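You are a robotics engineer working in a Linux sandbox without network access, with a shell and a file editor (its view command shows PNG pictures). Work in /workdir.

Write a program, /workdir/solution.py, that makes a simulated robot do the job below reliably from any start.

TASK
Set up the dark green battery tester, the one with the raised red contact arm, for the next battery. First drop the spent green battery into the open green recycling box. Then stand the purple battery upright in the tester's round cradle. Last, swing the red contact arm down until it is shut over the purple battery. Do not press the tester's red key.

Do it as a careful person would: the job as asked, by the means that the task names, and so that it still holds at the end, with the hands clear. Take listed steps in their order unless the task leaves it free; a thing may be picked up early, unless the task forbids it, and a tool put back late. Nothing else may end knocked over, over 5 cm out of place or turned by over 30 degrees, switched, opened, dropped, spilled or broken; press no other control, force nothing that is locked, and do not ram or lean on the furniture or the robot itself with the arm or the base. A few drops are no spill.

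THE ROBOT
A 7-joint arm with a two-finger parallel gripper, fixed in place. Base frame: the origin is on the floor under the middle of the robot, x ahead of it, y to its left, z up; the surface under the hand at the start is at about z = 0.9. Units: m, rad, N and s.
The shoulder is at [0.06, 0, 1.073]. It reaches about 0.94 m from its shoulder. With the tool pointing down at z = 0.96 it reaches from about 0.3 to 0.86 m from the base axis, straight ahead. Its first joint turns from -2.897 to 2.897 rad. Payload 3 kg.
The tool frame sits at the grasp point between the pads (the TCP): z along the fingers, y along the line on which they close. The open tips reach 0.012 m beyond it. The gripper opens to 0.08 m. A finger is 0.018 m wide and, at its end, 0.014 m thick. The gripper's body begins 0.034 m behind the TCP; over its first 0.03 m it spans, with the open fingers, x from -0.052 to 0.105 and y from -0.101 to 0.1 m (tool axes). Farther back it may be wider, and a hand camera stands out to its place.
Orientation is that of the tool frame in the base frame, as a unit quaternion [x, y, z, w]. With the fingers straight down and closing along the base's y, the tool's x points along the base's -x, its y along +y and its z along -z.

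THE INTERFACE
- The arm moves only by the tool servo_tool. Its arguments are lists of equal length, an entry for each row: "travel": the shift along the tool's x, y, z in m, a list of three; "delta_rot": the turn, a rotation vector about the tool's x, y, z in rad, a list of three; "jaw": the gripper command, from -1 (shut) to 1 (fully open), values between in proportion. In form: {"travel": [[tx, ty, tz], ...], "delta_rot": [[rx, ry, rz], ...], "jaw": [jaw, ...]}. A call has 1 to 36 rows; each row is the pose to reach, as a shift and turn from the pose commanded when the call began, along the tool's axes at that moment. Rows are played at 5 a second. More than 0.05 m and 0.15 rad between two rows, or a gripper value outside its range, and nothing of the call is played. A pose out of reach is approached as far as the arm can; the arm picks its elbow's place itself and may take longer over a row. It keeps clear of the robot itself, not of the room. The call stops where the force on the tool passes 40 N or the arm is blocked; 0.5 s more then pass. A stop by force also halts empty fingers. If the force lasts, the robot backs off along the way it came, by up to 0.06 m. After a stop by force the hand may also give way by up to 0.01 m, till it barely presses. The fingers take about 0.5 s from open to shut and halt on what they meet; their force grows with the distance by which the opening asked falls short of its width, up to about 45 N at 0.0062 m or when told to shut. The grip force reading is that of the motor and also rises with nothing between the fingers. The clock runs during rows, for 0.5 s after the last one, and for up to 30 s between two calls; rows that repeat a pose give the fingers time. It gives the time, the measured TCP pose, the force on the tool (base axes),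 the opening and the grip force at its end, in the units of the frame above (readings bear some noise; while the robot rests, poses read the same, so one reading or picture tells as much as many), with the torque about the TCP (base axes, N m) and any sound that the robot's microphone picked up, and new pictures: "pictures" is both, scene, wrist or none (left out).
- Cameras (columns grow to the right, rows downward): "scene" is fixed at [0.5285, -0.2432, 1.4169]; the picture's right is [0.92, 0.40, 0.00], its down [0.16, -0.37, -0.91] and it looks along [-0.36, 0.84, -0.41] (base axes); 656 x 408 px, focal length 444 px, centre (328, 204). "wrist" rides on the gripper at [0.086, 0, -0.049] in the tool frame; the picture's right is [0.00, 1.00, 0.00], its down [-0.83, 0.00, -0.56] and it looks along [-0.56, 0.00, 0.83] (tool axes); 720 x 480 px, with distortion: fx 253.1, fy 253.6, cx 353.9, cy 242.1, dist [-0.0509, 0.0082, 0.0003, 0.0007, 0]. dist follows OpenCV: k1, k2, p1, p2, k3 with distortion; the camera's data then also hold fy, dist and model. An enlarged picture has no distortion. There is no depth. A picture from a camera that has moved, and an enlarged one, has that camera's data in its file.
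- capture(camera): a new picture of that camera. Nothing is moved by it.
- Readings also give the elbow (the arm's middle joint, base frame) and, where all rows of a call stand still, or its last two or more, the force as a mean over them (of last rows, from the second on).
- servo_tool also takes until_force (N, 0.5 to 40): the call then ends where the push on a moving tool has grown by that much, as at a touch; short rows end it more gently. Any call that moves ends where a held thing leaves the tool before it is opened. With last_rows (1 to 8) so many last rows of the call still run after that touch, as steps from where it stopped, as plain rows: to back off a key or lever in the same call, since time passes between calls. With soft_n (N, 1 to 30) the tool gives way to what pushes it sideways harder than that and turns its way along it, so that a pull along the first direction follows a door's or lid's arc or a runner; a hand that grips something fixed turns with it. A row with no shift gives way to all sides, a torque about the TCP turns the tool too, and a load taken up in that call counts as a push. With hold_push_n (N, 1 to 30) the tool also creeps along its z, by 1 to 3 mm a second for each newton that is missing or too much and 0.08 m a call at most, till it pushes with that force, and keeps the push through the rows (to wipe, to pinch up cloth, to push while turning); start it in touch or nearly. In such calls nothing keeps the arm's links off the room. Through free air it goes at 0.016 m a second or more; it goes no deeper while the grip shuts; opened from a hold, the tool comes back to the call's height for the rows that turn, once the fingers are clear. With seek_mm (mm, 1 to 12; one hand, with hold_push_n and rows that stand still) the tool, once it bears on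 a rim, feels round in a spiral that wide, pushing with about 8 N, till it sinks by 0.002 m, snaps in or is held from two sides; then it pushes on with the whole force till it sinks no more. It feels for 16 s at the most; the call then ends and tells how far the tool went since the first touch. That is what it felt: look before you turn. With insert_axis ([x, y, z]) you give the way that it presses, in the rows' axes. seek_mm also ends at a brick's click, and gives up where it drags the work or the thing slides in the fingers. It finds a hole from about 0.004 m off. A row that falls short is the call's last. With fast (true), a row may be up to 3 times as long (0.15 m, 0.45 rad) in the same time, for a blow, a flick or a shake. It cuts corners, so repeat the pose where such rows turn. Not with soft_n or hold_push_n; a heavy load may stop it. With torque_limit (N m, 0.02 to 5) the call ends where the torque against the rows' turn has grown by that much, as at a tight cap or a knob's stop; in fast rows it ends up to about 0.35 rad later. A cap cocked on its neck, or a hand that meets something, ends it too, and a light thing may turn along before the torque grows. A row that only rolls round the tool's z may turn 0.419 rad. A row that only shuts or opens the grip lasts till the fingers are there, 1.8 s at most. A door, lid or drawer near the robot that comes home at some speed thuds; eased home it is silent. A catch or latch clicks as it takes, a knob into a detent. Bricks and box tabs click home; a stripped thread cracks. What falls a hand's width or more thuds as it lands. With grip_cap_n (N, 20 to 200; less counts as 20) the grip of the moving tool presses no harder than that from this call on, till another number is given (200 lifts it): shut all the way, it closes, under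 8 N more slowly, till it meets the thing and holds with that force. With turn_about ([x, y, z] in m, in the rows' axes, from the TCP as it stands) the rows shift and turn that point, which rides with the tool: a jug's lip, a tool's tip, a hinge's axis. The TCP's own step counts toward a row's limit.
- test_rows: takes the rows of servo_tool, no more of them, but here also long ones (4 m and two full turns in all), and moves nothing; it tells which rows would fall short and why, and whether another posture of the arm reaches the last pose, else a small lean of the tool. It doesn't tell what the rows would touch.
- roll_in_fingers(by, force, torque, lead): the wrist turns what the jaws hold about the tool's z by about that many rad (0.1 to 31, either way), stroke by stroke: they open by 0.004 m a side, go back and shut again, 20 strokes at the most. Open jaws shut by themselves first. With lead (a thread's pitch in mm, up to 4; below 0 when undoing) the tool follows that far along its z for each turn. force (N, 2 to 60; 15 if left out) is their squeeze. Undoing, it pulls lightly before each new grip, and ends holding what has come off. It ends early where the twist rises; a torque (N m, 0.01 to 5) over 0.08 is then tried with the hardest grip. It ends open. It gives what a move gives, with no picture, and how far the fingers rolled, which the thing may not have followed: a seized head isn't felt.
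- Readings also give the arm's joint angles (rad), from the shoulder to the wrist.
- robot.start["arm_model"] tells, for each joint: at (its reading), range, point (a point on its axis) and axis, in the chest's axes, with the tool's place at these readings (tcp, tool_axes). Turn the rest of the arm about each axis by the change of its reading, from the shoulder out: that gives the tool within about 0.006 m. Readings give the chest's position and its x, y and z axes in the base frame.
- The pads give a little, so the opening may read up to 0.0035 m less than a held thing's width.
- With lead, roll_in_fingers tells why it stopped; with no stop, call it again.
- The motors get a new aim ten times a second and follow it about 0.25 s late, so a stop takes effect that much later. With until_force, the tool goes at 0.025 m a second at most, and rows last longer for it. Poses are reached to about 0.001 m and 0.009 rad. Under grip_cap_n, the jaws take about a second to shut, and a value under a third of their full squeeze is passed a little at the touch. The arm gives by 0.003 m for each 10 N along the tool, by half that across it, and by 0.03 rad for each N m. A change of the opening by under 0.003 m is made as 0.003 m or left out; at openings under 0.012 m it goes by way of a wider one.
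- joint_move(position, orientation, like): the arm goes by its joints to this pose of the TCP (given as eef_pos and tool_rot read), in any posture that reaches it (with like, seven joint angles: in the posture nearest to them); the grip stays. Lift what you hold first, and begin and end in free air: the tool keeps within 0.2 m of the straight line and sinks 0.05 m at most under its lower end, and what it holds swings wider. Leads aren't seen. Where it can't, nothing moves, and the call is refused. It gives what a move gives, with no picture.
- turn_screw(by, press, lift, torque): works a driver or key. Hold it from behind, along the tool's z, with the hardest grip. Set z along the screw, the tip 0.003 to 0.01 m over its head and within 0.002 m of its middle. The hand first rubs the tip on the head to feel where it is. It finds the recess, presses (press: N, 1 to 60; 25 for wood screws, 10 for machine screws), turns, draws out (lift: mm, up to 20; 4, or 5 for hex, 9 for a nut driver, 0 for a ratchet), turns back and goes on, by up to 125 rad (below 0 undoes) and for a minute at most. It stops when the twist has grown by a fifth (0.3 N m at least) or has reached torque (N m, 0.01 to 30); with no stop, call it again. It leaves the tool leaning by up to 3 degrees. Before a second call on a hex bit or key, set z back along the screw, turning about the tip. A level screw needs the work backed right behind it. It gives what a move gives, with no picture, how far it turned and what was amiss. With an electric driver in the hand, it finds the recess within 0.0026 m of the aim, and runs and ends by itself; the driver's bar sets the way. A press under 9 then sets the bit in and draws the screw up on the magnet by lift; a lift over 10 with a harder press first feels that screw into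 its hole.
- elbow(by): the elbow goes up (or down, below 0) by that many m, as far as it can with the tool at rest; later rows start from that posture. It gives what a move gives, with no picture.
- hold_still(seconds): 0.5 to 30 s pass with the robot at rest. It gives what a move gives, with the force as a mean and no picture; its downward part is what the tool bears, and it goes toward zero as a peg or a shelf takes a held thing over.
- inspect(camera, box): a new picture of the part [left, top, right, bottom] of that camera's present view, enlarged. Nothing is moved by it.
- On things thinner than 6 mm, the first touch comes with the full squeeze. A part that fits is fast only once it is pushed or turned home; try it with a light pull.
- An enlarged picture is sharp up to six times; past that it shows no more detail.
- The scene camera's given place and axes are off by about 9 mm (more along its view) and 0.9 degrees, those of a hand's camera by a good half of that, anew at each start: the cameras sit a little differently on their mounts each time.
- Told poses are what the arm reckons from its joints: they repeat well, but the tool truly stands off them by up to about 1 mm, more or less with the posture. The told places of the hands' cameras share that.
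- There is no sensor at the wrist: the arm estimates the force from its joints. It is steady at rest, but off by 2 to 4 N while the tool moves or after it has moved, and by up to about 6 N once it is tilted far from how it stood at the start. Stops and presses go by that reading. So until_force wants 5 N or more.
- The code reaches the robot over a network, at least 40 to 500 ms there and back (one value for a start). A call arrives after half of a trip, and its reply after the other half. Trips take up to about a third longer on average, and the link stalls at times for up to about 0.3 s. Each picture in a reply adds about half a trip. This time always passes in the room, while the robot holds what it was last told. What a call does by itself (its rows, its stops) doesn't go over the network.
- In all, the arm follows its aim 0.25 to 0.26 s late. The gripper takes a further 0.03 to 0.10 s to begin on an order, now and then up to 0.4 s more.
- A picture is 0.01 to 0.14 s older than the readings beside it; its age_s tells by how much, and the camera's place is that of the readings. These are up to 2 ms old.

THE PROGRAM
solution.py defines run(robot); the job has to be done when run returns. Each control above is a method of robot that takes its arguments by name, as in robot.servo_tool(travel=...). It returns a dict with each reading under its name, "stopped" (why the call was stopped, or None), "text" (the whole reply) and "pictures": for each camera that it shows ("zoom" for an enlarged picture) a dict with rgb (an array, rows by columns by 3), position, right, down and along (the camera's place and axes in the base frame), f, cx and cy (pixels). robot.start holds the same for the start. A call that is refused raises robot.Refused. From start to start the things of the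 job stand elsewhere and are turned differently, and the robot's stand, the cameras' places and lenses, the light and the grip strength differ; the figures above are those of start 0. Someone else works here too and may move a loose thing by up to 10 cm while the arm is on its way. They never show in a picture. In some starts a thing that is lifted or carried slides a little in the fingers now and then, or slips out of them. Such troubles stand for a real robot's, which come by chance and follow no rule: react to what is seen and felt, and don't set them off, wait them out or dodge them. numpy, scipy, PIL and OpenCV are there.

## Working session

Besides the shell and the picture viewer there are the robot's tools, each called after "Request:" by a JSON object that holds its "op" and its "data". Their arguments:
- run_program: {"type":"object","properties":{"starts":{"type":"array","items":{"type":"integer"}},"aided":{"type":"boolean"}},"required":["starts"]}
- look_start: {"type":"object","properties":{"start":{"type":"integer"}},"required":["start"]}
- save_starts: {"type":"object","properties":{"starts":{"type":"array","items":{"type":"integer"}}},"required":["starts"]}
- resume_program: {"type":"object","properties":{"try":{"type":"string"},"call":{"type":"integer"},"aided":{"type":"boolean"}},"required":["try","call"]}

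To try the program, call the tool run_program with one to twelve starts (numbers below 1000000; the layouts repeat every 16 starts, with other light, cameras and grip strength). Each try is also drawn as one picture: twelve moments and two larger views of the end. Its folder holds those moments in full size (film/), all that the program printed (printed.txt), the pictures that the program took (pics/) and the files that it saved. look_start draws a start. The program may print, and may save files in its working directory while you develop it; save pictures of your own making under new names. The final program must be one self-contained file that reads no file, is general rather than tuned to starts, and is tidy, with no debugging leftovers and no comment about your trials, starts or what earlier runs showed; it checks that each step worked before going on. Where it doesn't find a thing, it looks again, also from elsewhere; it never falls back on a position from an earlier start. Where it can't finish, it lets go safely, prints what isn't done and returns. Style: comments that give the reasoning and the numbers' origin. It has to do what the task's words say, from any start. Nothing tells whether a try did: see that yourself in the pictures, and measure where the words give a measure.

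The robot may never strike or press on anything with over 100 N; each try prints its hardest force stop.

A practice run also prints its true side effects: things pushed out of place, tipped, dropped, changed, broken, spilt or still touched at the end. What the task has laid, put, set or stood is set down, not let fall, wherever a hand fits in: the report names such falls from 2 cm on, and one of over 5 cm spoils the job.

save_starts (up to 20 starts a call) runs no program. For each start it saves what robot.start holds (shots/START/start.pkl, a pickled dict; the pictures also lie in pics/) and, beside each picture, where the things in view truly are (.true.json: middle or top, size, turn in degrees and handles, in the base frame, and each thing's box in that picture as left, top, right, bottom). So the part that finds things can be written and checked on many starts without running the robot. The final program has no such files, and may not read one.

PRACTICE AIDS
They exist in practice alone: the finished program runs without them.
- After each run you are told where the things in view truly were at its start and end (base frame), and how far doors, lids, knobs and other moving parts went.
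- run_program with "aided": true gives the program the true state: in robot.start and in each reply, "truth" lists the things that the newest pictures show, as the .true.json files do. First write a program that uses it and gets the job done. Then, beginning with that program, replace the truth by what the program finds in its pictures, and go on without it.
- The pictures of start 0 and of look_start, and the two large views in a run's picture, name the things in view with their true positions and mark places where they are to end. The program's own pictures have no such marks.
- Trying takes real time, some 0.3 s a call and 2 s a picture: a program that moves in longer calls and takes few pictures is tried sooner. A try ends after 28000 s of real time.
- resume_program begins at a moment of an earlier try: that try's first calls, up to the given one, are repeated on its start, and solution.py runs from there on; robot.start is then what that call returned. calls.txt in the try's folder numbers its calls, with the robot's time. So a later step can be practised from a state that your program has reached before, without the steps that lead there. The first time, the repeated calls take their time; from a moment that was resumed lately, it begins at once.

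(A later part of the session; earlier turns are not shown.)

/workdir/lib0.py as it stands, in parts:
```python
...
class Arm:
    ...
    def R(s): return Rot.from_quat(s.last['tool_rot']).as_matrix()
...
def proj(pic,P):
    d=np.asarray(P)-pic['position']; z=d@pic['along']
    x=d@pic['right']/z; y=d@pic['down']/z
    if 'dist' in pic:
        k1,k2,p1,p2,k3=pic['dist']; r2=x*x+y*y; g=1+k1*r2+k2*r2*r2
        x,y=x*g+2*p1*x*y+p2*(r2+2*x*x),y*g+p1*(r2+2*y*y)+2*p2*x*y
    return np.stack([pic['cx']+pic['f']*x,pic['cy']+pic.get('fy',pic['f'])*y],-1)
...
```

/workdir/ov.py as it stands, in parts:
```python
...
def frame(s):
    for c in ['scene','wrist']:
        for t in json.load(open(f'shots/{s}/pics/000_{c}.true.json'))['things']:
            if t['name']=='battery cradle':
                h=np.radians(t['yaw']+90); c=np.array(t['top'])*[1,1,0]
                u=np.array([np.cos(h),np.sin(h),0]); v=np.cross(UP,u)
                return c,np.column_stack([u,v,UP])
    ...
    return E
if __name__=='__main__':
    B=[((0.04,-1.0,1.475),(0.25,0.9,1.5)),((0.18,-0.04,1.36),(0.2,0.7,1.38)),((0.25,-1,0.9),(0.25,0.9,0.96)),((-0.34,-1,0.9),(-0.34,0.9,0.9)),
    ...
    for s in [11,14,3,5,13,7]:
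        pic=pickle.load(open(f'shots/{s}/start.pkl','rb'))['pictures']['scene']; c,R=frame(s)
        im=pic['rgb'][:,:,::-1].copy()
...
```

Request:
{"op": "run_program", "data": {"starts": [1,5,8], "aided": true}}

```text
start 1: the program ran to its end; ended at 76 s after 64 calls; force stops 2, the hardest at 43 N; side effects: none; picture: runs/004_start1/film.png
truly, at the start (base frame, m): battery middle [0.267, 0.536, 0.965], turned -135.0 degrees; battery recycling box middle [0.486, 0.536, 0.965], turned -45.0 degrees; battery middle [0.228, 0.312, 0.93], turned -177.0 degrees; battery cradle top [0.267, 0.536, 0.935], turned -45.0 degrees; battery tester contact arm middle [0.307, 0.576, 1.052], turned to 105.0 degrees (shut 0.0, open 105.0); light bulb middle [0.38, 0.281, 0.956], turned -135.0 degrees; battery test key middle [0.304, 0.46, 0.942], slid to -0.0 (shut 0.0, open 0.003); soap press lever middle [0.042, 0.65, 1.217], turned to -0.0 degrees (shut 0.0, open 55.0); light bulb middle [0.437, 0.225, 0.956], turned -135.0 degrees; bulb test key middle [0.55, 0.274, 0.957], slid to -0.0 (shut 0.0, open 0.003); light bulb middle [0.494, 0.168, 0.956], turned -135.0 degrees; soap press ram middle [0.069, 0.677, 1.051], slid to 0.0 (shut 0.0, open 0.037)
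truly, at the end (base frame, m): battery middle [0.268, 0.537, 0.965], turned -134.0 degrees; battery recycling box middle [0.486, 0.536, 0.965], turned -45.0 degrees; battery middle [0.228, 0.312, 0.93], turned -177.0 degrees; battery cradle top [0.267, 0.536, 0.935], turned -45.0 degrees; battery tester contact arm middle [0.262, 0.531, 1.005], turned to 1.4 degrees (shut 0.0, open 105.0); battery test key middle [0.304, 0.46, 0.942], slid to -0.0 (shut 0.0, open 0.003); light bulb middle [0.38, 0.281, 0.956], turned -135.0 degrees; soap press ram middle [0.069, 0.677, 1.051], slid to 0.0 (shut 0.0, open 0.037); soap bar middle [0.045, 0.419, 0.913], turned -45.0 degrees; soap press lever middle [0.042, 0.65, 1.217], turned to -0.0 degrees (shut 0.0, open 55.0); light bulb middle [0.437, 0.225, 0.956], turned -135.0 degrees; soap bar middle [-0.033, 0.497, 0.913], turned -45.0 degrees; bulb test key middle [0.55, 0.274, 0.957], slid to -0.0 (shut 0.0, open 0.003); light bulb middle [0.494, 0.168, 0.956], turned -135.0 degrees
truly, parts that move: battery tester contact arm turns from 0 (shut) to 105 (open) degrees: 105 at the start, 1.4 to 105 on the way, 1.4 at the end; battery test key slides from 0 (shut) to 3 (open) mm: -0 at the start, -0 to -0 on the way, -0 at the end; soap press lever turns from 0 (shut) to 55 (open) degrees: -0 at the start, -0 to -0 on the way, -0 at the end; bulb test key slides from 0 (shut) to 3 (open) mm: -0 at the start, -0 to -0 on the way, -0 at the end; soap press ram slides from 0 (shut) to 37 (open) mm: 0 at the start, 0 to 0 on the way, 0 at the end; soap press punch slides from 0 (shut) to 10 (open) mm: -0 at the start, -0 to -0 on the way, -0 at the end
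 1.052], 105.0)]
GO [0.312  0.581  1.0813] [58.9, [0.3122, 0.5808, 1.0811], [-0.4, 0.3, 2.1], 0.0296, 0.0, None] ['stops so far: 2, the hardest at 43 N']
SNAP pinch [('battery', [0.0014, 0.0, 0.965], 0), ('ing box', [0.1549, -0.1549, 0.965], 0), ('battery', [-0.186, -0.1308, 0.93], 0), ('act arm', [0.0566, -0.0, 1.052], 105.0)]
GO [0.2691 0.5381 1.0733] [62.1, [0.2697, 0.5381, 1.0734], [2.8, 0.9, 1.8], 0.0238, 18.1, None] ['stops so far: 2, the hardest at 43 N']
SNAP swing60 [('battery', [0.0014, 0.0, 0.965], 0), ('ing box', [0.1549, -0.1549, 0.965], 0), ('battery', [-0.186, -0.1308, 0.93], 0), ('act arm', [0.0184, 0.0, 1.047], 59.9)]
GO [0.2417 0.5107 1.0179] [65.5, [0.2417, 0.5101, 1.0185], [2.3, -3.3, 0.9], 0.0242, 18.1, None] ['stops so far: 2, the hardest at 43 N']
SNAP swing10 [('battery', [0.0014, 0.0, 0.965], 0), ('ing box', [0.1549, -0.1549, 0.965], 0), ('battery', [-0.186, -0.1308, 0.93], 0), ('act arm', [-0.0057, -0.0, 1.012], 10.3)]
GO [0.241  0.51   0.9984] [68.2, [0.2406, 0.5094, 1.0058], [2.6, 2.0, 1.2], 0.0238, 17.8, "stopped in row 7: the force on the tool changed by as much as was asked; the commanded pose now lies on the row's line, as far along as the tool got"] ['stops so far: 2, the hardest at 43 N', "stopped in row 7: the force on the tool changed by as much as was asked; the commanded pose now lies on the row's line, as far along as the tool got"]
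SNAP pressed [('battery', [0.0014, 0.0, 0.965], 0), ('ing box', [0.1549, -0.1549, 0.965], 0), ('battery', [-0.186, -0.1308, 0.93], 0), ('act arm', [-0.0071, -0.0, 1.005], 1.4)]
GO [0.2406 0.5094 1.0058] [70.3, [0.24, 0.5104, 1.0058], [1.8, 1.6, -0.4], 0.048, 0.0, None] ['stops so far: 2, the hardest at 43 N']
SNAP let_go [('battery', [0.0014, 0.0, 0.965], 0), ('ing box', [0.1549, -0.1549, 0.965], 0), ('battery', [-0.186, -0.1308, 0.93], 0), ('act arm', [-0.0071, -0.0, 1.005], 1.4)]
GO [0.2387 0.4653 1.08  ] [72.7, [0.2382, 0.4653, 1.0801], [-0.4, -0.6, 1.7], 0.08, 0.0, None] ['stops so far: 2, the hardest at 43 N']
SNAP end [('battery', [0.0014, 0.0, 0.965], 0), ('ing box', [0.1549, -0.1549, 0.965], 0), ('battery', [-0.186, -0.1308, 0.93], 0), ('act arm', [-0.0071, -0.0, 1.005], 1.4)]
GO [0.267  0.4936 1.06  ] [75.7, [0.2672, 0.4935, 1.0596], [-0.5, -1.8, 0.3], 0.08, 0.0, None] ['stops so far: 2, the hardest at 43 N']
SNAP end2 [('battery', [0.0014, 0.0, 0.965], 0), ('ing box', [0.1549, -0.1549, 0.965], 0), ('battery', [-0.186, -0.1308, 0.93], 0), ('act arm', [-0.0071, -0.0, 1.005], 1.4)]

start 5: the program ran to its end; ended at 66 s after 66 calls; force stops 1, the hardest at 40 N; side effects: none; picture: runs/004_start5/film.png
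truly, at the start (base frame, m): battery middle [0.618, 0.14, 0.965], turned -180.0 degrees; battery recycling box middle [0.764, 0.029, 0.965], turned 70.0 degrees; battery middle [0.373, -0.18, 0.93], turned 34.0 degrees; battery cradle top [0.618, 0.14, 0.935], turned -90.0 degrees; battery tester contact arm middle [0.674, 0.14, 1.052], turned to 105.0 degrees (shut 0.0, open 105.0); soap press lever middle [0.54, 0.38, 1.217], turned to -0.0 degrees (shut 0.0, open 55.0); soap press ram middle [0.578, 0.38, 1.051], slid to 0.0 (shut 0.0, open 0.037); soap bar middle [0.378, 0.272, 0.913], turned -90.0 degrees; soap press punch middle [0.578, 0.38, 1.001], slid to -0.0 (shut 0.0, open 0.01)
truly, at the end (base frame, m): battery recycling box middle [0.761, 0.03, 0.965], turned 70.0 degrees; battery middle [0.619, 0.14, 0.965], turned 112.0 degrees; battery cradle top [0.618, 0.14, 0.935], turned -90.0 degrees; battery tester contact arm middle [0.611, 0.14, 1.005], turned to 1.4 degrees (shut 0.0, open 105.0); battery test key middle [0.59, 0.06, 0.942], slid to -0.0 (shut 0.0, open 0.003); light bulb middle [0.518, -0.12, 0.956], turned 180.0 degrees; soap press ram middle [0.578, 0.38, 1.051], slid to 0.0 (shut 0.0, open 0.037); soap press punch middle [0.578, 0.38, 1.001], slid to -0.0 (shut 0.0, open 0.01); soap bar middle [0.378, 0.272, 0.913], turned -90.0 degrees; light bulb middle [0.519, -0.2, 0.956], turned -177.0 degrees; bulb test key middle [0.633, -0.245, 0.957], slid to -0.0 (shut 0.0, open 0.003); soap bar middle [0.378, 0.382, 0.913], turned -90.0 degrees; light bulb middle [0.518, -0.28, 0.956], turned 180.0 degrees
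truly, parts that move: battery tester contact arm turns from 0 (shut) to 105 (open) degrees: 105 at the start, 1.4 to 105 on the way, 1.4 at the end; soap press lever turns from 0 (shut) to 55 (open) degrees: -0 at the start, -0 to -0 on the way, -0 at the end; soap press ram slides from 0 (shut) to 37 (open) mm: 0 at the start, 0 to 0 on the way, 0 at the end; soap press punch slides from 0 (shut) to 10 (open) mm: -0 at the start, -0 to -0 on the way, -0 at the end; battery test key slides from 0 (shut) to 3 (open) mm: -0 at the start, -0 to -0 on the way, -0 at the end; bulb test key slides from 0 (shut) to 3 (open) mm: -0 at the start, -0 to -0 on the way, -0 at the end
 [0.001, 0.0, 0.965], 0), ('act arm', [0.056, 0.0, 1.052], 105.0)]
GO [0.6817 0.14   1.0813] [50.7, [0.6819, 0.1399, 1.0815], [-1.0, -1.5, -3.7], 0.0475, 0.0, None] ['stops so far: 1, the hardest at 40 N']
SNAP at_arm [('ing box', [0.143, -0.11, 0.965], 0), ('battery', [0.001, 0.0, 0.965], 0), ('act arm', [0.056, 0.0, 1.052], 105.0)]
GO [0.6817 0.14   1.0813] [52.2, [0.6815, 0.1399, 1.0815], [-1.6, -0.6, -2.6], 0.0238, 18.5, None] ['stops so far: 1, the hardest at 40 N']
SNAP pinch [('ing box', [0.143, -0.11, 0.965], 0), ('battery', [0.001, 0.0, 0.965], 0), ('act arm', [0.056, 0.0, 1.052], 104.5)]
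GO [0.621  0.14   1.0733] [55.1, [0.6212, 0.1399, 1.0736], [0.3, -1.9, 1.5], 0.0238, 17.8, None] ['stops so far: 1, the hardest at 40 N']
SNAP swing60 [('ing box', [0.143, -0.11, 0.965], 0), ('battery', [0.001, 0.0, 0.965], 0), ('act arm', [0.018, 0.0, 1.047], 59.7)]
GO [0.5822 0.14   1.0179] [58.0, [0.582, 0.1398, 1.0178], [1.8, -2.1, 1.1], 0.0241, 18.6, None] ['stops so far: 1, the hardest at 40 N']
SNAP swing10 [('ing box', [0.143, -0.11, 0.965], 0), ('battery', [0.001, 0.0, 0.965], 0), ('act arm', [-0.006, 0.0, 1.012], 9.7)]
GO [0.5812 0.14   0.9984] [60.3, [0.5807, 0.1398, 1.0059], [-0.9, -3.7, -0.1], 0.0238, 18.5, "stopped in row 7: the force on the tool changed by as much as was asked; the commanded pose now lies on the row's line, as far along as the tool got"] ['stops so far: 1, the hardest at 40 N', "stopped in row 7: the force on the tool changed by as much as was asked; the commanded pose now lies on the row's line, as far along as the tool got"]
SNAP pressed [('ing box', [0.143, -0.11, 0.965], 0), ('battery', [0.001, 0.0, 0.965], 0), ('act arm', [-0.007, 0.0, 1.005], 1.4)]
GO [0.5807 0.1398 1.0059] [61.8, [0.5807, 0.1398, 1.0059], [-1.7, -2.6, -1.9], 0.0479, 0.0, None] ['stops so far: 1, the hardest at 40 N']
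SNAP let_go [('ing box', [0.143, -0.11, 0.965], 0), ('battery', [0.001, 0.0, 0.965], 0), ('act arm', [-0.007, 0.0, 1.005], 1.4)]
GO [0.548 0.11  1.08 ] [63.5, [0.5475, 0.1105, 1.0793], [0.1, -0.2, -2.9], 0.0799, 0.0, None] ['stops so far: 1, the hardest at 40 N']
SNAP end [('ing box', [0.143, -0.11, 0.965], 0), ('battery', [0.001, 0.0, 0.965], 0), ('act arm', [-0.007, 0.0, 1.005], 1.4)]
GO [0.588 0.11  1.06 ] [66.0, [0.5886, 0.1093, 1.0607], [-1.7, -1.4, -2.9], 0.0799, 0.1, None] ['stops so far: 1, the hardest at 40 N']
SNAP end2 [('ing box', [0.143, -0.11, 0.965], 0), ('battery', [0.001, 0.0, 0.965], 0), ('act arm', [-0.007, 0.0, 1.005], 1.4)]

start 8: the program ran to its end; ended at 82 s after 62 calls; force stops 0; side effects: none; picture: runs/004_start8/film.png
truly, at the start (base frame, m): battery middle [0.267, 0.536, 0.965], turned -135.0 degrees; battery recycling box middle [0.355, 0.658, 0.965], turned 142.0 degrees; battery middle [0.271, 0.278, 0.93], turned -39.0 degrees; battery cradle top [0.267, 0.536, 0.935], turned -45.0 degrees; battery tester contact arm middle [0.307, 0.576, 1.052], turned to 105.0 degrees (shut 0.0, open 105.0); light bulb middle [0.38, 0.281, 0.956], turned -135.0 degrees; light bulb middle [0.437, 0.225, 0.956], turned -135.0 degrees; light bulb middle [0.494, 0.168, 0.956], turned -135.0 degrees; battery test key middle [0.304, 0.46, 0.942], slid to -0.0 (shut 0.0, open 0.003); bulb test key middle [0.55, 0.274, 0.957], slid to -0.0 (shut 0.0, open 0.003)
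truly, at the end (base frame, m): battery recycling box middle [0.352, 0.654, 0.965], turned 142.0 degrees; battery middle [0.267, 0.536, 0.965], turned 3.0 degrees; battery cradle top [0.267, 0.536, 0.935], turned -45.0 degrees; battery tester contact arm middle [0.262, 0.531, 1.005], turned to 1.4 degrees (shut 0.0, open 105.0); battery test key middle [0.304, 0.46, 0.942], slid to -0.0 (shut 0.0, open 0.003); light bulb middle [0.38, 0.281, 0.956], turned -135.0 degrees; soap press ram middle [0.069, 0.677, 1.051], slid to 0.0 (shut 0.0, open 0.037); soap press punch middle [0.069, 0.677, 1.001], slid to -0.0 (shut 0.0, open 0.01); soap press lever middle [0.042, 0.65, 1.217], turned to -0.0 degrees (shut 0.0, open 55.0); light bulb middle [0.437, 0.225, 0.956], turned -135.0 degrees; soap bar middle [-0.062, 0.525, 0.913], turned -45.0 degrees; soap bar middle [-0.139, 0.603, 0.913], turned -45.0 degrees
truly, parts that move: battery tester contact arm turns from 0 (shut) to 105 (open) degrees: 105 at the start, 1.4 to 105 on the way, 1.4 at the end; battery test key slides from 0 (shut) to 3 (open) mm: -0 at the start, -0 to -0 on the way, -0 at the end; bulb test key slides from 0 (shut) to 3 (open) mm: -0 at the start, -0 to -0 on the way, -0 at the end; soap press lever turns from 0 (shut) to 55 (open) degrees: -0 at the start, -0 to -0 on the way, -0 at the end; soap press ram slides from 0 (shut) to 37 (open) mm: 0 at the start, 0 to 0 on the way, 0 at the end; soap press punch slides from 0 (shut) to 10 (open) mm: -0 at the start, -0 to -0 on the way, -0 at the end
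 []
SNAP loaded [('ing box', [0.1435, 0.0233, 0.965], 0), ('battery', [0.0, 0.0, 0.965], 0), ('act arm', [0.0566, -0.0, 1.052], 105.0)]
GO [0.2882 0.5572 1.1   ] [60.3, [0.2884, 0.5583, 1.1002], [-0.4, 1.0, 0.9], 0.0799, 0.1, None] []
SNAP arm_up [('ing box', [0.1435, 0.0233, 0.965], 0), ('battery', [0.0, 0.0, 0.965], 0), ('act arm', [0.0566, -0.0, 1.052], 105.0)]
GO [0.312  0.581  1.0813] [62.1, [0.3126, 0.5809, 1.0806], [1.1, 0.6, 1.0], 0.0479, 0.2, None] []
SNAP at_arm [('ing box', [0.1435, 0.0233, 0.965], 0), ('battery', [0.0, 0.0, 0.965], 0), ('act arm', [0.0566, -0.0, 1.052], 105.0)]
GO [0.312  0.581  1.0813] [64.3, [0.3118, 0.5803, 1.082], [1.1, 1.3, 1.1], 0.0241, 0.1, None] []
SNAP pinch [('ing box', [0.1435, 0.0233, 0.965], 0), ('battery', [0.0, 0.0, 0.965], 0), ('act arm', [0.0566, -0.0, 1.052], 105.0)]
GO [0.2691 0.5381 1.0733] [67.5, [0.27, 0.5385, 1.0748], [3.4, -1.0, 3.5], 0.0241, 17.1, None] []
SNAP swing60 [('ing box', [0.1435, 0.0233, 0.965], 0), ('battery', [0.0, 0.0, 0.965], 0), ('act arm', [0.0191, -0.0007, 1.047], 61.1)]
GO [0.2417 0.5107 1.0179] [70.9, [0.2416, 0.5099, 1.017], [4.1, -2.2, 2.6], 0.0241, 16.6, None] []
SNAP swing10 [('ing box', [0.1435, 0.0233, 0.965], 0), ('battery', [0.0, 0.0, 0.965], 0), ('act arm', [-0.0064, -0.0007, 1.012], 9.3)]
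GO [0.241  0.51   0.9984] [73.8, [0.241, 0.5094, 1.0063], [1.9, -1.6, 4.1], 0.0238, 17.4, "stopped in row 7: the force on the tool changed by as much as was asked; the commanded pose now lies on the row's line, as far along as the tool got"] ["stopped in row 7: the force on the tool changed by as much as was asked; the commanded pose now lies on the row's line, as far along as the tool got"]
SNAP pressed [('ing box', [0.1435, 0.0233, 0.965], 0), ('battery', [0.0, 0.0, 0.965], 0), ('act arm', [-0.0071, -0.0, 1.005], 1.4)]
GO [0.241  0.5094 1.0063] [76.3, [0.2394, 0.511, 1.0057], [0.1, 0.8, 0.7], 0.0479, 0.0, None] []
SNAP let_go [('ing box', [0.1435, 0.0233, 0.965], 0), ('battery', [0.0, 0.0, 0.965], 0), ('act arm', [-0.0071, -0.0, 1.005], 1.4)]
GO [0.2387 0.4653 1.08  ] [78.5, [0.2385, 0.4644, 1.0795], [0.4, 1.5, 0.2], 0.0799, 0.1, None] []
SNAP end [('ing box', [0.1435, 0.0233, 0.965], 0), ('battery', [0.0, 0.0, 0.965], 0), ('act arm', [-0.0071, -0.0, 1.005], 1.4)]
GO [0.267  0.4936 1.06  ] [81.6, [0.2676, 0.4942, 1.0603], [0.3, 0.8, 1.3], 0.0799, 0.0, None] []
SNAP end2 [('ing box', [0.1435, 0.0233, 0.965], 0), ('battery', [0.0, 0.0, 0.965], 0), ('act arm', [-0.0071, -0.0, 1.005], 1.4)]
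```

```bash
cd /workdir; for s in 1 5; do echo == $s; sed -e "s/('ing box[^)]*),\?//; s/('act arm[^)]*)//" runs/004_start$s/printed.txt | cut -c1-230 | sed -n $([ $s = 1 ] && echo '11,22p;29,42p' || echo '26,42p'); done
```

```text
== 1
GO [0.267 0.536 0.981] [15.7, [0.267, 0.536, 0.9818], [-0.9, 0.0, -0.4], 0.08, 0.1, None] []
SNAP at_green [('battery', [0.0, 0.0, 0.965], 0),  ('battery', [-0.186, -0.1308, 0.93], 0), ]
GO [0.267 0.536 0.981] [17.8, [0.267, 0.536, 0.9799], [-2.0, 0.0, 1.0], 0.0331, 31.2, None] []
SNAP grip_green [('battery', [0.0, 0.0, 0.965], 0),  ('battery', [-0.186, -0.1308, 0.93], 0), ]
GO [0.267 0.536 1.016] [20.0, [0.2674, 0.5359, 1.017], [-1.6, -0.2, 0.3], 0.0331, 0.0, None] []
SNAP lift_green [('battery', [0.0, 0.0, 0.965], 0),  ('battery', [-0.186, -0.1308, 0.93], 0), ]
GO [0.4189 0.4689 1.11  ] [21.5, [0.2647, 0.5329, 1.0214], [-1.7, 1.0, 0.6], 0.0, 22.4, 'stopped in row 1: the held thing left the tool; the commanded pose is now the measured one'] ['stopped in row 1: the held thing left the tool
SNAP near_box [('battery', [0.0, 0.0, 0.965], 0),  ('battery', [-0.186, -0.1308, 0.93], 0), ]
GO [0.4789 0.5289 1.11  ] [24.5, [0.4789, 0.529, 1.1095], [-0.8, 1.5, -1.6], 0.0, 21.7, None] []
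SNAP over_box [('battery', [0.0, 0.0, 0.965], 0),  ('battery', [-0.186, -0.1308, 0.93], 0), ]
SNAP over_box [('battery', [0.0, 0.0, 0.965], 0),  ('battery', [-0.186, -0.1308, 0.93], 0), ]
GO [0.4789 0.5289 1.04  ] [26.8, [0.479, 0.5285, 1.0409], [0.3, 0.5, 1.2], 0.0, 22.0, None] []
SNAP search [('battery', [0.0, 0.0, 0.965], 0),  ('battery', [-0.186, -0.1308, 0.93], 0), ]
GO [0.2549 0.5239 1.013 ] [37.8, [0.2553, 0.523, 1.0115], [-1.0, 0.5, 1.2], 0.08, 0.0, None] []
SNAP pre_purple [('battery', [0.0, 0.0, 0.965], 0),  ('battery', [-0.186, -0.1308, 0.93], 0), ]
GO [0.267 0.536 0.946] [40.4, [0.2644, 0.5344, 0.9624], [-10.4, -15.2, 33.0], 0.08, 0.1, None] []
SNAP at_purple [('battery', [0.0014, 0.0, 0.965], 0),  ('battery', [-0.186, -0.1308, 0.93], 0), ]
GO [0.267 0.536 0.946] [42.1, [0.2655, 0.5351, 0.9636], [-1.7, -0.7, 3.6], 0.0589, 0.0, 'stopped in row 1: the force on the tool passed its limit at 43 N (the readings are from after the stop); the commanded pose is now the measur
SNAP grip_purple [('battery', [0.0014, 0.0, 0.965], 0),  ('battery', [-0.186, -0.1308, 0.93], 0), ]
GO [0.267 0.536 0.976] [44.4, [0.266, 0.5347, 0.9639], [-3.0, 0.2, -22.6], 0.0468, 30.9, None] ['stops so far: 1, the hardest at 43 N']
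SNAP lift_purple [('battery', [0.0014, 0.0, 0.965], 1),  ('battery', [-0.186, -0.1308, 0.93], 0), ]
GO [0.267 0.536 1.012] [46.0, [0.266, 0.5345, 0.9639], [-3.2, -1.9, -2.7], 0.0468, 31.6, 'stopped in row 2: the force on the tool passed its limit at 42 N (the readings are from after the stop); the commanded pose is now the measu
SNAP over_cradle [('battery', [0.0014, 0.0, 0.965], 0),  ('battery', [-0.186, -0.1308, 0.93], 0), ]
SNAP over_cradle [('battery', [0.0014, 0.0, 0.965], 0),  ('battery', [-0.186, -0.1308, 0.93], 0), ]
GO [0.267 0.536 0.977] [48.5, [0.2659, 0.5344, 0.9643], [-5.0, -4.9, -0.4], 0.0468, 31.1, "stopped in row 3: the force on the tool changed by as much as was asked; the commanded pose now lies on the row's line, as far along as the
SNAP seated [('battery', [0.0014, 0.0, 0.965], 0),  ('battery', [-0.186, -0.1308, 0.93], 0), ]
== 5
GO [ 0.448 -0.03   1.17 ] [25.9, [0.4485, -0.0304, 1.1702], [-1.0, 0.5, -0.5], 0.0799, 0.0, None] []
SNAP search [('battery', [0.121, -0.112, 0.934], 0),  ('battery', [-0.245, -0.32, 0.93], 0), ]
GO [ 0.3705 -0.163   1.013 ] [29.9, [0.3693, -0.1628, 1.0138], [-1.1, 0.7, -1.7], 0.0799, 0.0, None] []
SNAP pre_purple [('battery', [0.121, -0.112, 0.934], 0),  ('battery', [-0.218, -0.369, 0.93], 0), ]
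GO [ 0.3975 -0.212   1.013 ] [31.4, [0.3973, -0.2124, 1.0127], [-2.1, -0.4, -0.4], 0.0799, 0.0, None] []
SNAP pre_purple [('battery', [0.121, -0.112, 0.934], 0),  ('battery', [-0.214, -0.376, 0.93], 0), ]
GO [ 0.4015 -0.219   1.013 ] [32.6, [0.4017, -0.2193, 1.0124], [-3.0, 2.2, -1.5], 0.0799, 0.1, None] []
SNAP pre_purple [('battery', [0.121, -0.112, 0.934], 0),  ('battery', [-0.214, -0.376, 0.93], 0), ]
GO [ 0.404 -0.236  0.946] [34.7, [0.4049, -0.2357, 0.9539], [-7.5, 0.8, 14.1], 0.0799, 0.1, None] []
SNAP at_purple [('battery', [0.121, -0.112, 0.934], 0),  ('battery', [-0.214, -0.376, 0.93], 0), ]
GO [ 0.404 -0.236  0.946] [36.0, [0.4049, -0.2363, 0.954], [-2.9, 0.0, -0.7], 0.0328, 23.6, 'stopped in row 1: the force on the tool passed its limit at 40 N (the readings are from after the stop); the commanded pose is now the me
SNAP grip_purple [('battery', [0.121, -0.112, 0.934], 0),  ('battery', [-0.212, -0.376, 0.931], 3), ]
GO [ 0.404 -0.236  0.976] [37.4, [0.4043, -0.2358, 0.9759], [-0.9, -0.5, -2.2], 0.0328, 22.9, None] ['stops so far: 1, the hardest at 40 N']
SNAP lift_purple [('battery', [0.121, -0.112, 0.934], 0),  ('battery', [-0.214, -0.376, 0.952], 1), ]
GO [0.618 0.14  1.012] [42.1, [0.6178, 0.1399, 1.0089], [-1.8, -2.1, -0.9], 0.0328, 22.7, None] ['stops so far: 1, the hardest at 40 N']
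SNAP over_cradle [('battery', [0.121, -0.112, 0.934], 0),  ('battery', [0.0, -0.001, 0.986], 1), ]
SNAP over_cradle [ ('battery', [0.0, -0.001, 0.986], 1), ]
```

Request:
{"op": "save_starts", "data": {"starts": [16,17,18,19,20,21,22,23,24,25,26,27,28,29,30,31,32,33,34,35]}}

```text
shots/16: start.pkl, pics/000_scene.true.json, pics/000_wrist.true.json
shots/17: start.pkl, pics/000_scene.true.json, pics/000_wrist.true.json
shots/18: start.pkl, pics/000_scene.true.json, pics/000_wrist.true.json
shots/19: start.pkl, pics/000_scene.true.json, pics/000_wrist.true.json
shots/20: start.pkl, pics/000_scene.true.json, pics/000_wrist.true.json
shots/21: start.pkl, pics/000_scene.true.json, pics/000_wrist.true.json
shots/22: start.pkl, pics/000_scene.true.json, pics/000_wrist.true.json
shots/23: start.pkl, pics/000_scene.true.json, pics/000_wrist.true.json
shots/24: start.pkl, pics/000_scene.true.json, pics/000_wrist.true.json
shots/25: start.pkl, pics/000_scene.true.json, pics/000_wrist.true.json
shots/26: start.pkl, pics/000_scene.true.json, pics/000_wrist.true.json
shots/27: start.pkl, pics/000_scene.true.json, pics/000_wrist.true.json
shots/28: start.pkl, pics/000_scene.true.json, pics/000_wrist.true.json
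shots/29: start.pkl, pics/000_scene.true.json, pics/000_wrist.true.json
shots/30: start.pkl, pics/000_scene.true.json, pics/000_wrist.true.json
shots/31: start.pkl, pics/000_scene.true.json, pics/000_wrist.true.json
shots/32: start.pkl, pics/000_scene.true.json, pics/000_wrist.true.json
shots/33: start.pkl, pics/000_scene.true.json, pics/000_wrist.true.json
shots/34: start.pkl, pics/000_scene.true.json, pics/000_wrist.true.json
shots/35: start.pkl, pics/000_scene.true.json, pics/000_wrist.true.json
```

Request:
{"op": "save_starts", "data": {"starts": [36,37,38,39,40,41,42,43,44,45,46,47,48,49,50,51,52,53,54,55]}}

```text
shots/36: start.pkl, pics/000_scene.true.json, pics/000_wrist.true.json
shots/37: start.pkl, pics/000_scene.true.json, pics/000_wrist.true.json
shots/38: start.pkl, pics/000_scene.true.json, pics/000_wrist.true.json
shots/39: start.pkl, pics/000_scene.true.json, pics/000_wrist.true.json
shots/40: start.pkl, pics/000_scene.true.json, pics/000_wrist.true.json
shots/41: start.pkl, pics/000_scene.true.json, pics/000_wrist.true.json
shots/42: start.pkl, pics/000_scene.true.json, pics/000_wrist.true.json
shots/43: start.pkl, pics/000_scene.true.json, pics/000_wrist.true.json
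shots/44: start.pkl, pics/000_scene.true.json, pics/000_wrist.true.json
shots/45: start.pkl, pics/000_scene.true.json, pics/000_wrist.true.json
shots/46: start.pkl, pics/000_scene.true.json, pics/000_wrist.true.json
shots/47: start.pkl, pics/000_scene.true.json, pics/000_wrist.true.json
shots/48: start.pkl, pics/000_scene.true.json, pics/000_wrist.true.json
shots/49: start.pkl, pics/000_scene.true.json, pics/000_wrist.true.json
shots/50: start.pkl, pics/000_scene.true.json, pics/000_wrist.true.json
shots/51: start.pkl, pics/000_scene.true.json, pics/000_wrist.true.json
shots/52: start.pkl, pics/000_scene.true.json, pics/000_wrist.true.json
shots/53: start.pkl, pics/000_scene.true.json, pics/000_wrist.true.json
shots/54: start.pkl, pics/000_scene.true.json, pics/000_wrist.true.json
shots/55: start.pkl, pics/000_scene.true.json, pics/000_wrist.true.json
```

```bash
cd /workdir; cat > crops.py <<'E'
from ov import *
def things(s):
    out={}
    for c in ['scene','wrist']:
        for t in json.load(open(f'shots/{s}/pics/000_{c}.true.json'))['things']:
            n=t['name']
            if n=='battery': n='green' if t['centre'][2]>0.95 else 'purple'
            out.setdefault(n,t)
    return out
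if __name__=='__main__':
    ims=[]
    for s in range(56):
        pic=pickle.load(open(f'shots/{s}/start.pkl','rb'))['pictures']['wrist']; c,R=frame(s)
        g=np.array([0.25,0.1,0.935])+np.arange(150)[None,:,None]*0.0028*np.array((0,-1,0))+np.arange(200)[:,None,None]*0.0028*np.array((-1,0,0))
        q=proj(pic,g@R.T+c).astype(np.float32)
        im=cv2.remap(pic['rgb'][:,:,::-1],q[...,0],q[...,1],cv2.INTER_LINEAR); cv2.putText(im,str(s),(2,12),0,0.4,(0,255,255)); ims.append(im)
        T=things(s); 
        if s>=16:
            T0=things(s%16)
            for k in ['purple','battery recycling box','battery cradle']:
                if k in T and k in T0 and (T[k].get('centre')!=T0[k].get('centre') or T[k].get('top')!=T0[k].get('top')): print(s,k,T[k].get('centre'),T0[k].get('centre'))
    ims+=[ims[0]*0]*4
    cv2.imwrite('v/a.png',np.vstack([np.hstack(ims[i:i+10]) for i in range(0,60,10)]))
E
python3 crops.py
```

```text
28 battery recycling box [0.521, 0.556, 0.965] [0.521, 0.557, 0.965]
44 battery recycling box [0.521, 0.556, 0.965] [0.521, 0.557, 0.965]
```

View /workdir/v/a.png

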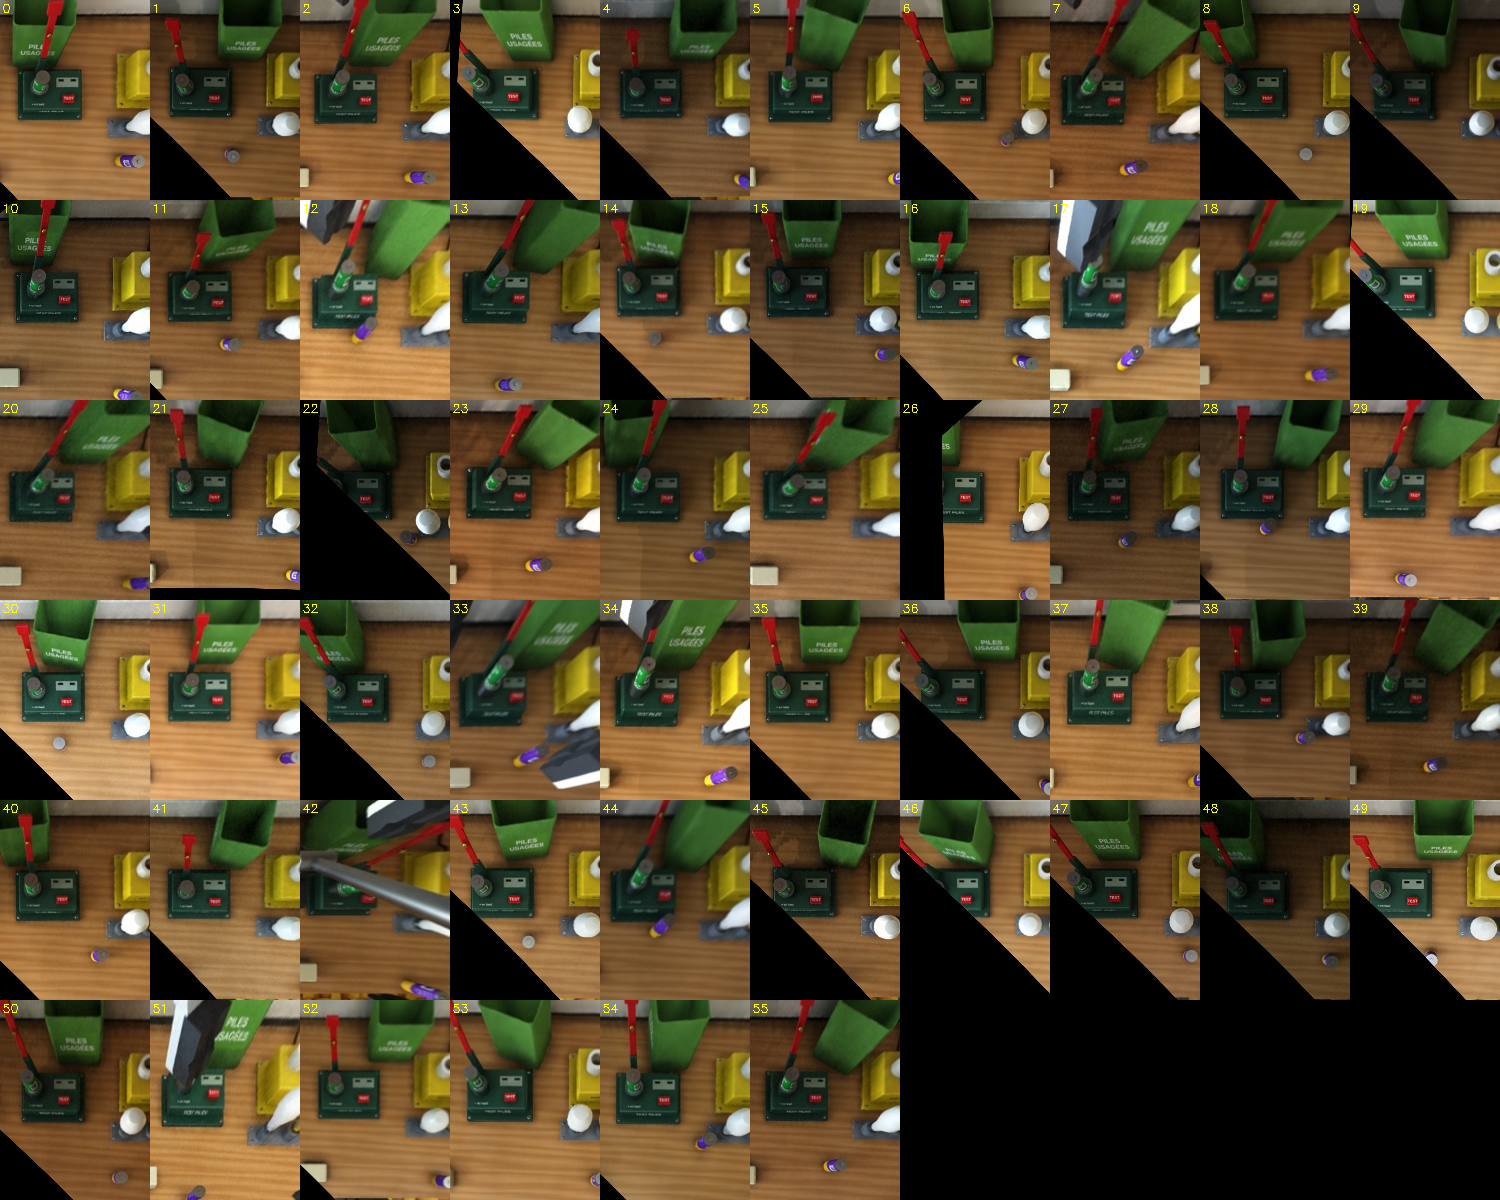

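```bash
cd /workdir; cat > st.py <<'E'
from crops import *
np.set_printoptions(precision=3,suppress=True,linewidth=200)
rows=[];col={}
for s in range(56):
    d=pickle.load(open(f'shots/{s}/start.pkl','rb')); c,R=frame(s); T=things(s)
    p=(np.array(d['eef_pos'])-c)@R; Rt=R.T@Rot.from_quat(d['tool_rot']).as_matrix()
    rows.append((s,*p,np.degrees(np.arctan2(-Rt[1,0],-Rt[0,0])),d['pictures']['wrist']['f']))
    for cam in ['wrist','scene']:
        pic=d['pictures'][cam]; hsv=cv2.cvtColor(cv2.GaussianBlur(pic['rgb'],(0,0),0.8),cv2.COLOR_RGB2HSV).astype(float)
        def at(P,rad,sel):
            q=proj(pic,P).round().astype(int)
            if not(rad<q[0]<hsv.shape[1]-rad and rad<q[1]<hsv.shape[0]-rad): return None
            w=hsv[q[1]-rad:q[1]+rad+1,q[0]-rad:q[0]+rad+1].reshape(-1,3); m=sel(w)
            return np.median(w[m],0) if m.sum()>5 else None
        W=lambda *x:c+R@np.array(x)
        items=dict(top=(W(-0.01,-0.045,0.935),3,lambda w:(w[:,0]>35)&(w[:,0]<120)),wood=(W(-0.12,0.03,0.9),4,lambda w:w[:,0]<35),
          key=(W(-0.028,-0.08,0.946),8,lambda w:((w[:,0]<6)|(w[:,0]>165))&(w[:,1]>100)),arm=(W(0.064,0,1.081),8,lambda w:((w[:,0]<6)|(w[:,0]>165))&(w[:,1]>100)),
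          green=(W(0,0,0.975),8,lambda w:(w[:,0]>50)&(w[:,0]<80)&(w[:,1]>130)))
        if 'purple' in T: items['purple']=(np.array(T['purple']['centre']),10,lambda w:(w[:,0]>115)&(w[:,0]<160)&(w[:,1]>80))
        items['box']=(np.array(T['battery recycling box']['centre']),15,lambda w:(w[:,0]>30)&(w[:,0]<75))
        for k,a in items.items():
            v=at(*a)
            if v is not None:
                if k in('key','arm'): v[0]=(v[0]+90)%180-90
                col.setdefault((cam,k),[]).append(v)
A=np.array(rows); print(A[:,1:].min(0),A[:,1:].max(0))
print(A[A[:,2]>0.08])
for k,v in sorted(col.items()): print(k,len(v),*[np.percentile(np.array(v)[:,i],[0,5,50,95,100]).round() for i in range(3)])
E
python3 st.py
```

```text
[ -0.441  -0.388   1.221 -90.115 253.1  ] [ -0.02    0.282   1.35    0.115 253.1  ]
[[  7.     -0.237   0.135   1.28  -45.    253.1  ]
 [ 12.     -0.329   0.132   1.253 -44.885 253.1  ]
 [ 13.     -0.22    0.148   1.248 -45.    253.1  ]
 [ 17.     -0.39    0.095   1.249 -44.885 253.1  ]
 [ 18.     -0.209   0.119   1.277 -45.    253.1  ]
 [ 20.     -0.226   0.198   1.313 -45.    253.1  ]
 [ 23.     -0.183   0.136   1.35  -44.771 253.1  ]
 [ 25.     -0.094   0.122   1.262 -44.885 253.1  ]
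 [ 33.     -0.323   0.229   1.221 -44.885 253.1  ]
 [ 34.     -0.327   0.096   1.242 -45.    253.1  ]
 [ 37.     -0.318   0.083   1.323  -0.115 253.1  ]
 [ 42.     -0.072   0.282   1.221 -90.    253.1  ]
 [ 44.     -0.302   0.155   1.301 -45.    253.1  ]
 [ 51.     -0.441   0.097   1.253 -45.001 253.1  ]]
('scene', 'arm') 51 [-6. -4.  1.  4.  5.] [110. 115. 201. 222. 225.] [ 60.  70. 127. 184. 194.]
('scene', 'box') 56 [40. 42. 49. 56. 57.] [130. 138. 158. 183. 188.] [ 34.  41.  83. 124. 138.]
('scene', 'green') 55 [52. 54. 65. 70. 78.] [137. 147. 171. 200. 203.] [ 28.  32.  66. 134. 150.]
('scene', 'key') 53 [-6. -2.  1.  4.  5.] [114. 138. 164. 196. 215.] [ 38.  80. 121. 164. 178.]
('scene', 'purple') 55 [128. 128. 132. 140. 146.] [134. 140. 176. 189. 193.] [ 34.  42. 132. 209. 232.]
('scene', 'top') 55 [39. 48. 71. 79. 99.] [ 36.  52.  99. 137. 154.] [ 24.  27.  44. 102. 123.]
('scene', 'wood') 38 [10. 12. 15. 17. 17.] [ 18.  24. 139. 161. 164.] [100. 122. 160. 205. 214.]
('wrist', 'arm') 48 [-2. -1.  0.  3.  5.] [178. 201. 219. 227. 235.] [ 74.  91. 139. 186. 195.]
('wrist', 'box') 55 [47. 48. 51. 54. 57.] [138. 143. 156. 182. 191.] [  8.  10.  83. 127. 148.]
('wrist', 'green') 40 [53. 59. 65. 68. 75.] [137. 142. 179. 190. 196.] [ 19.  43.  96. 136. 154.]
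('wrist', 'key') 56 [-90.  -2.   1.   3.   4.] [154. 157. 173. 188. 196.] [ 69.  88. 124. 174. 187.]
('wrist', 'purple') 45 [128. 129. 131. 139. 145.] [106. 121. 154. 181. 191.] [ 49.  87. 141. 211. 227.]
('wrist', 'top') 56 [63. 65. 73. 78. 81.] [ 94.  98. 118. 134. 142.] [11. 22. 40. 65. 71.]
('wrist', 'wood') 42 [14. 14. 15. 16. 17.] [127. 133. 148. 166. 171.] [ 89. 115. 144. 200. 209.]
```

```bash
cd /workdir; python3 - <<'E'
import pickle,cv2,numpy as np
ims=[]
for s in [42,25,22,26]:
    d=pickle.load(open(f'shots/{s}/start.pkl','rb'))['pictures']
    ims.append(np.hstack([cv2.resize(d['scene']['rgb'],(515,320),interpolation=3),cv2.resize(d['wrist']['rgb'],(480,320),interpolation=3)]))
cv2.imwrite('v/a.png',np.vstack(ims)[:,:,::-1])
E
```

```text
(no output)
```

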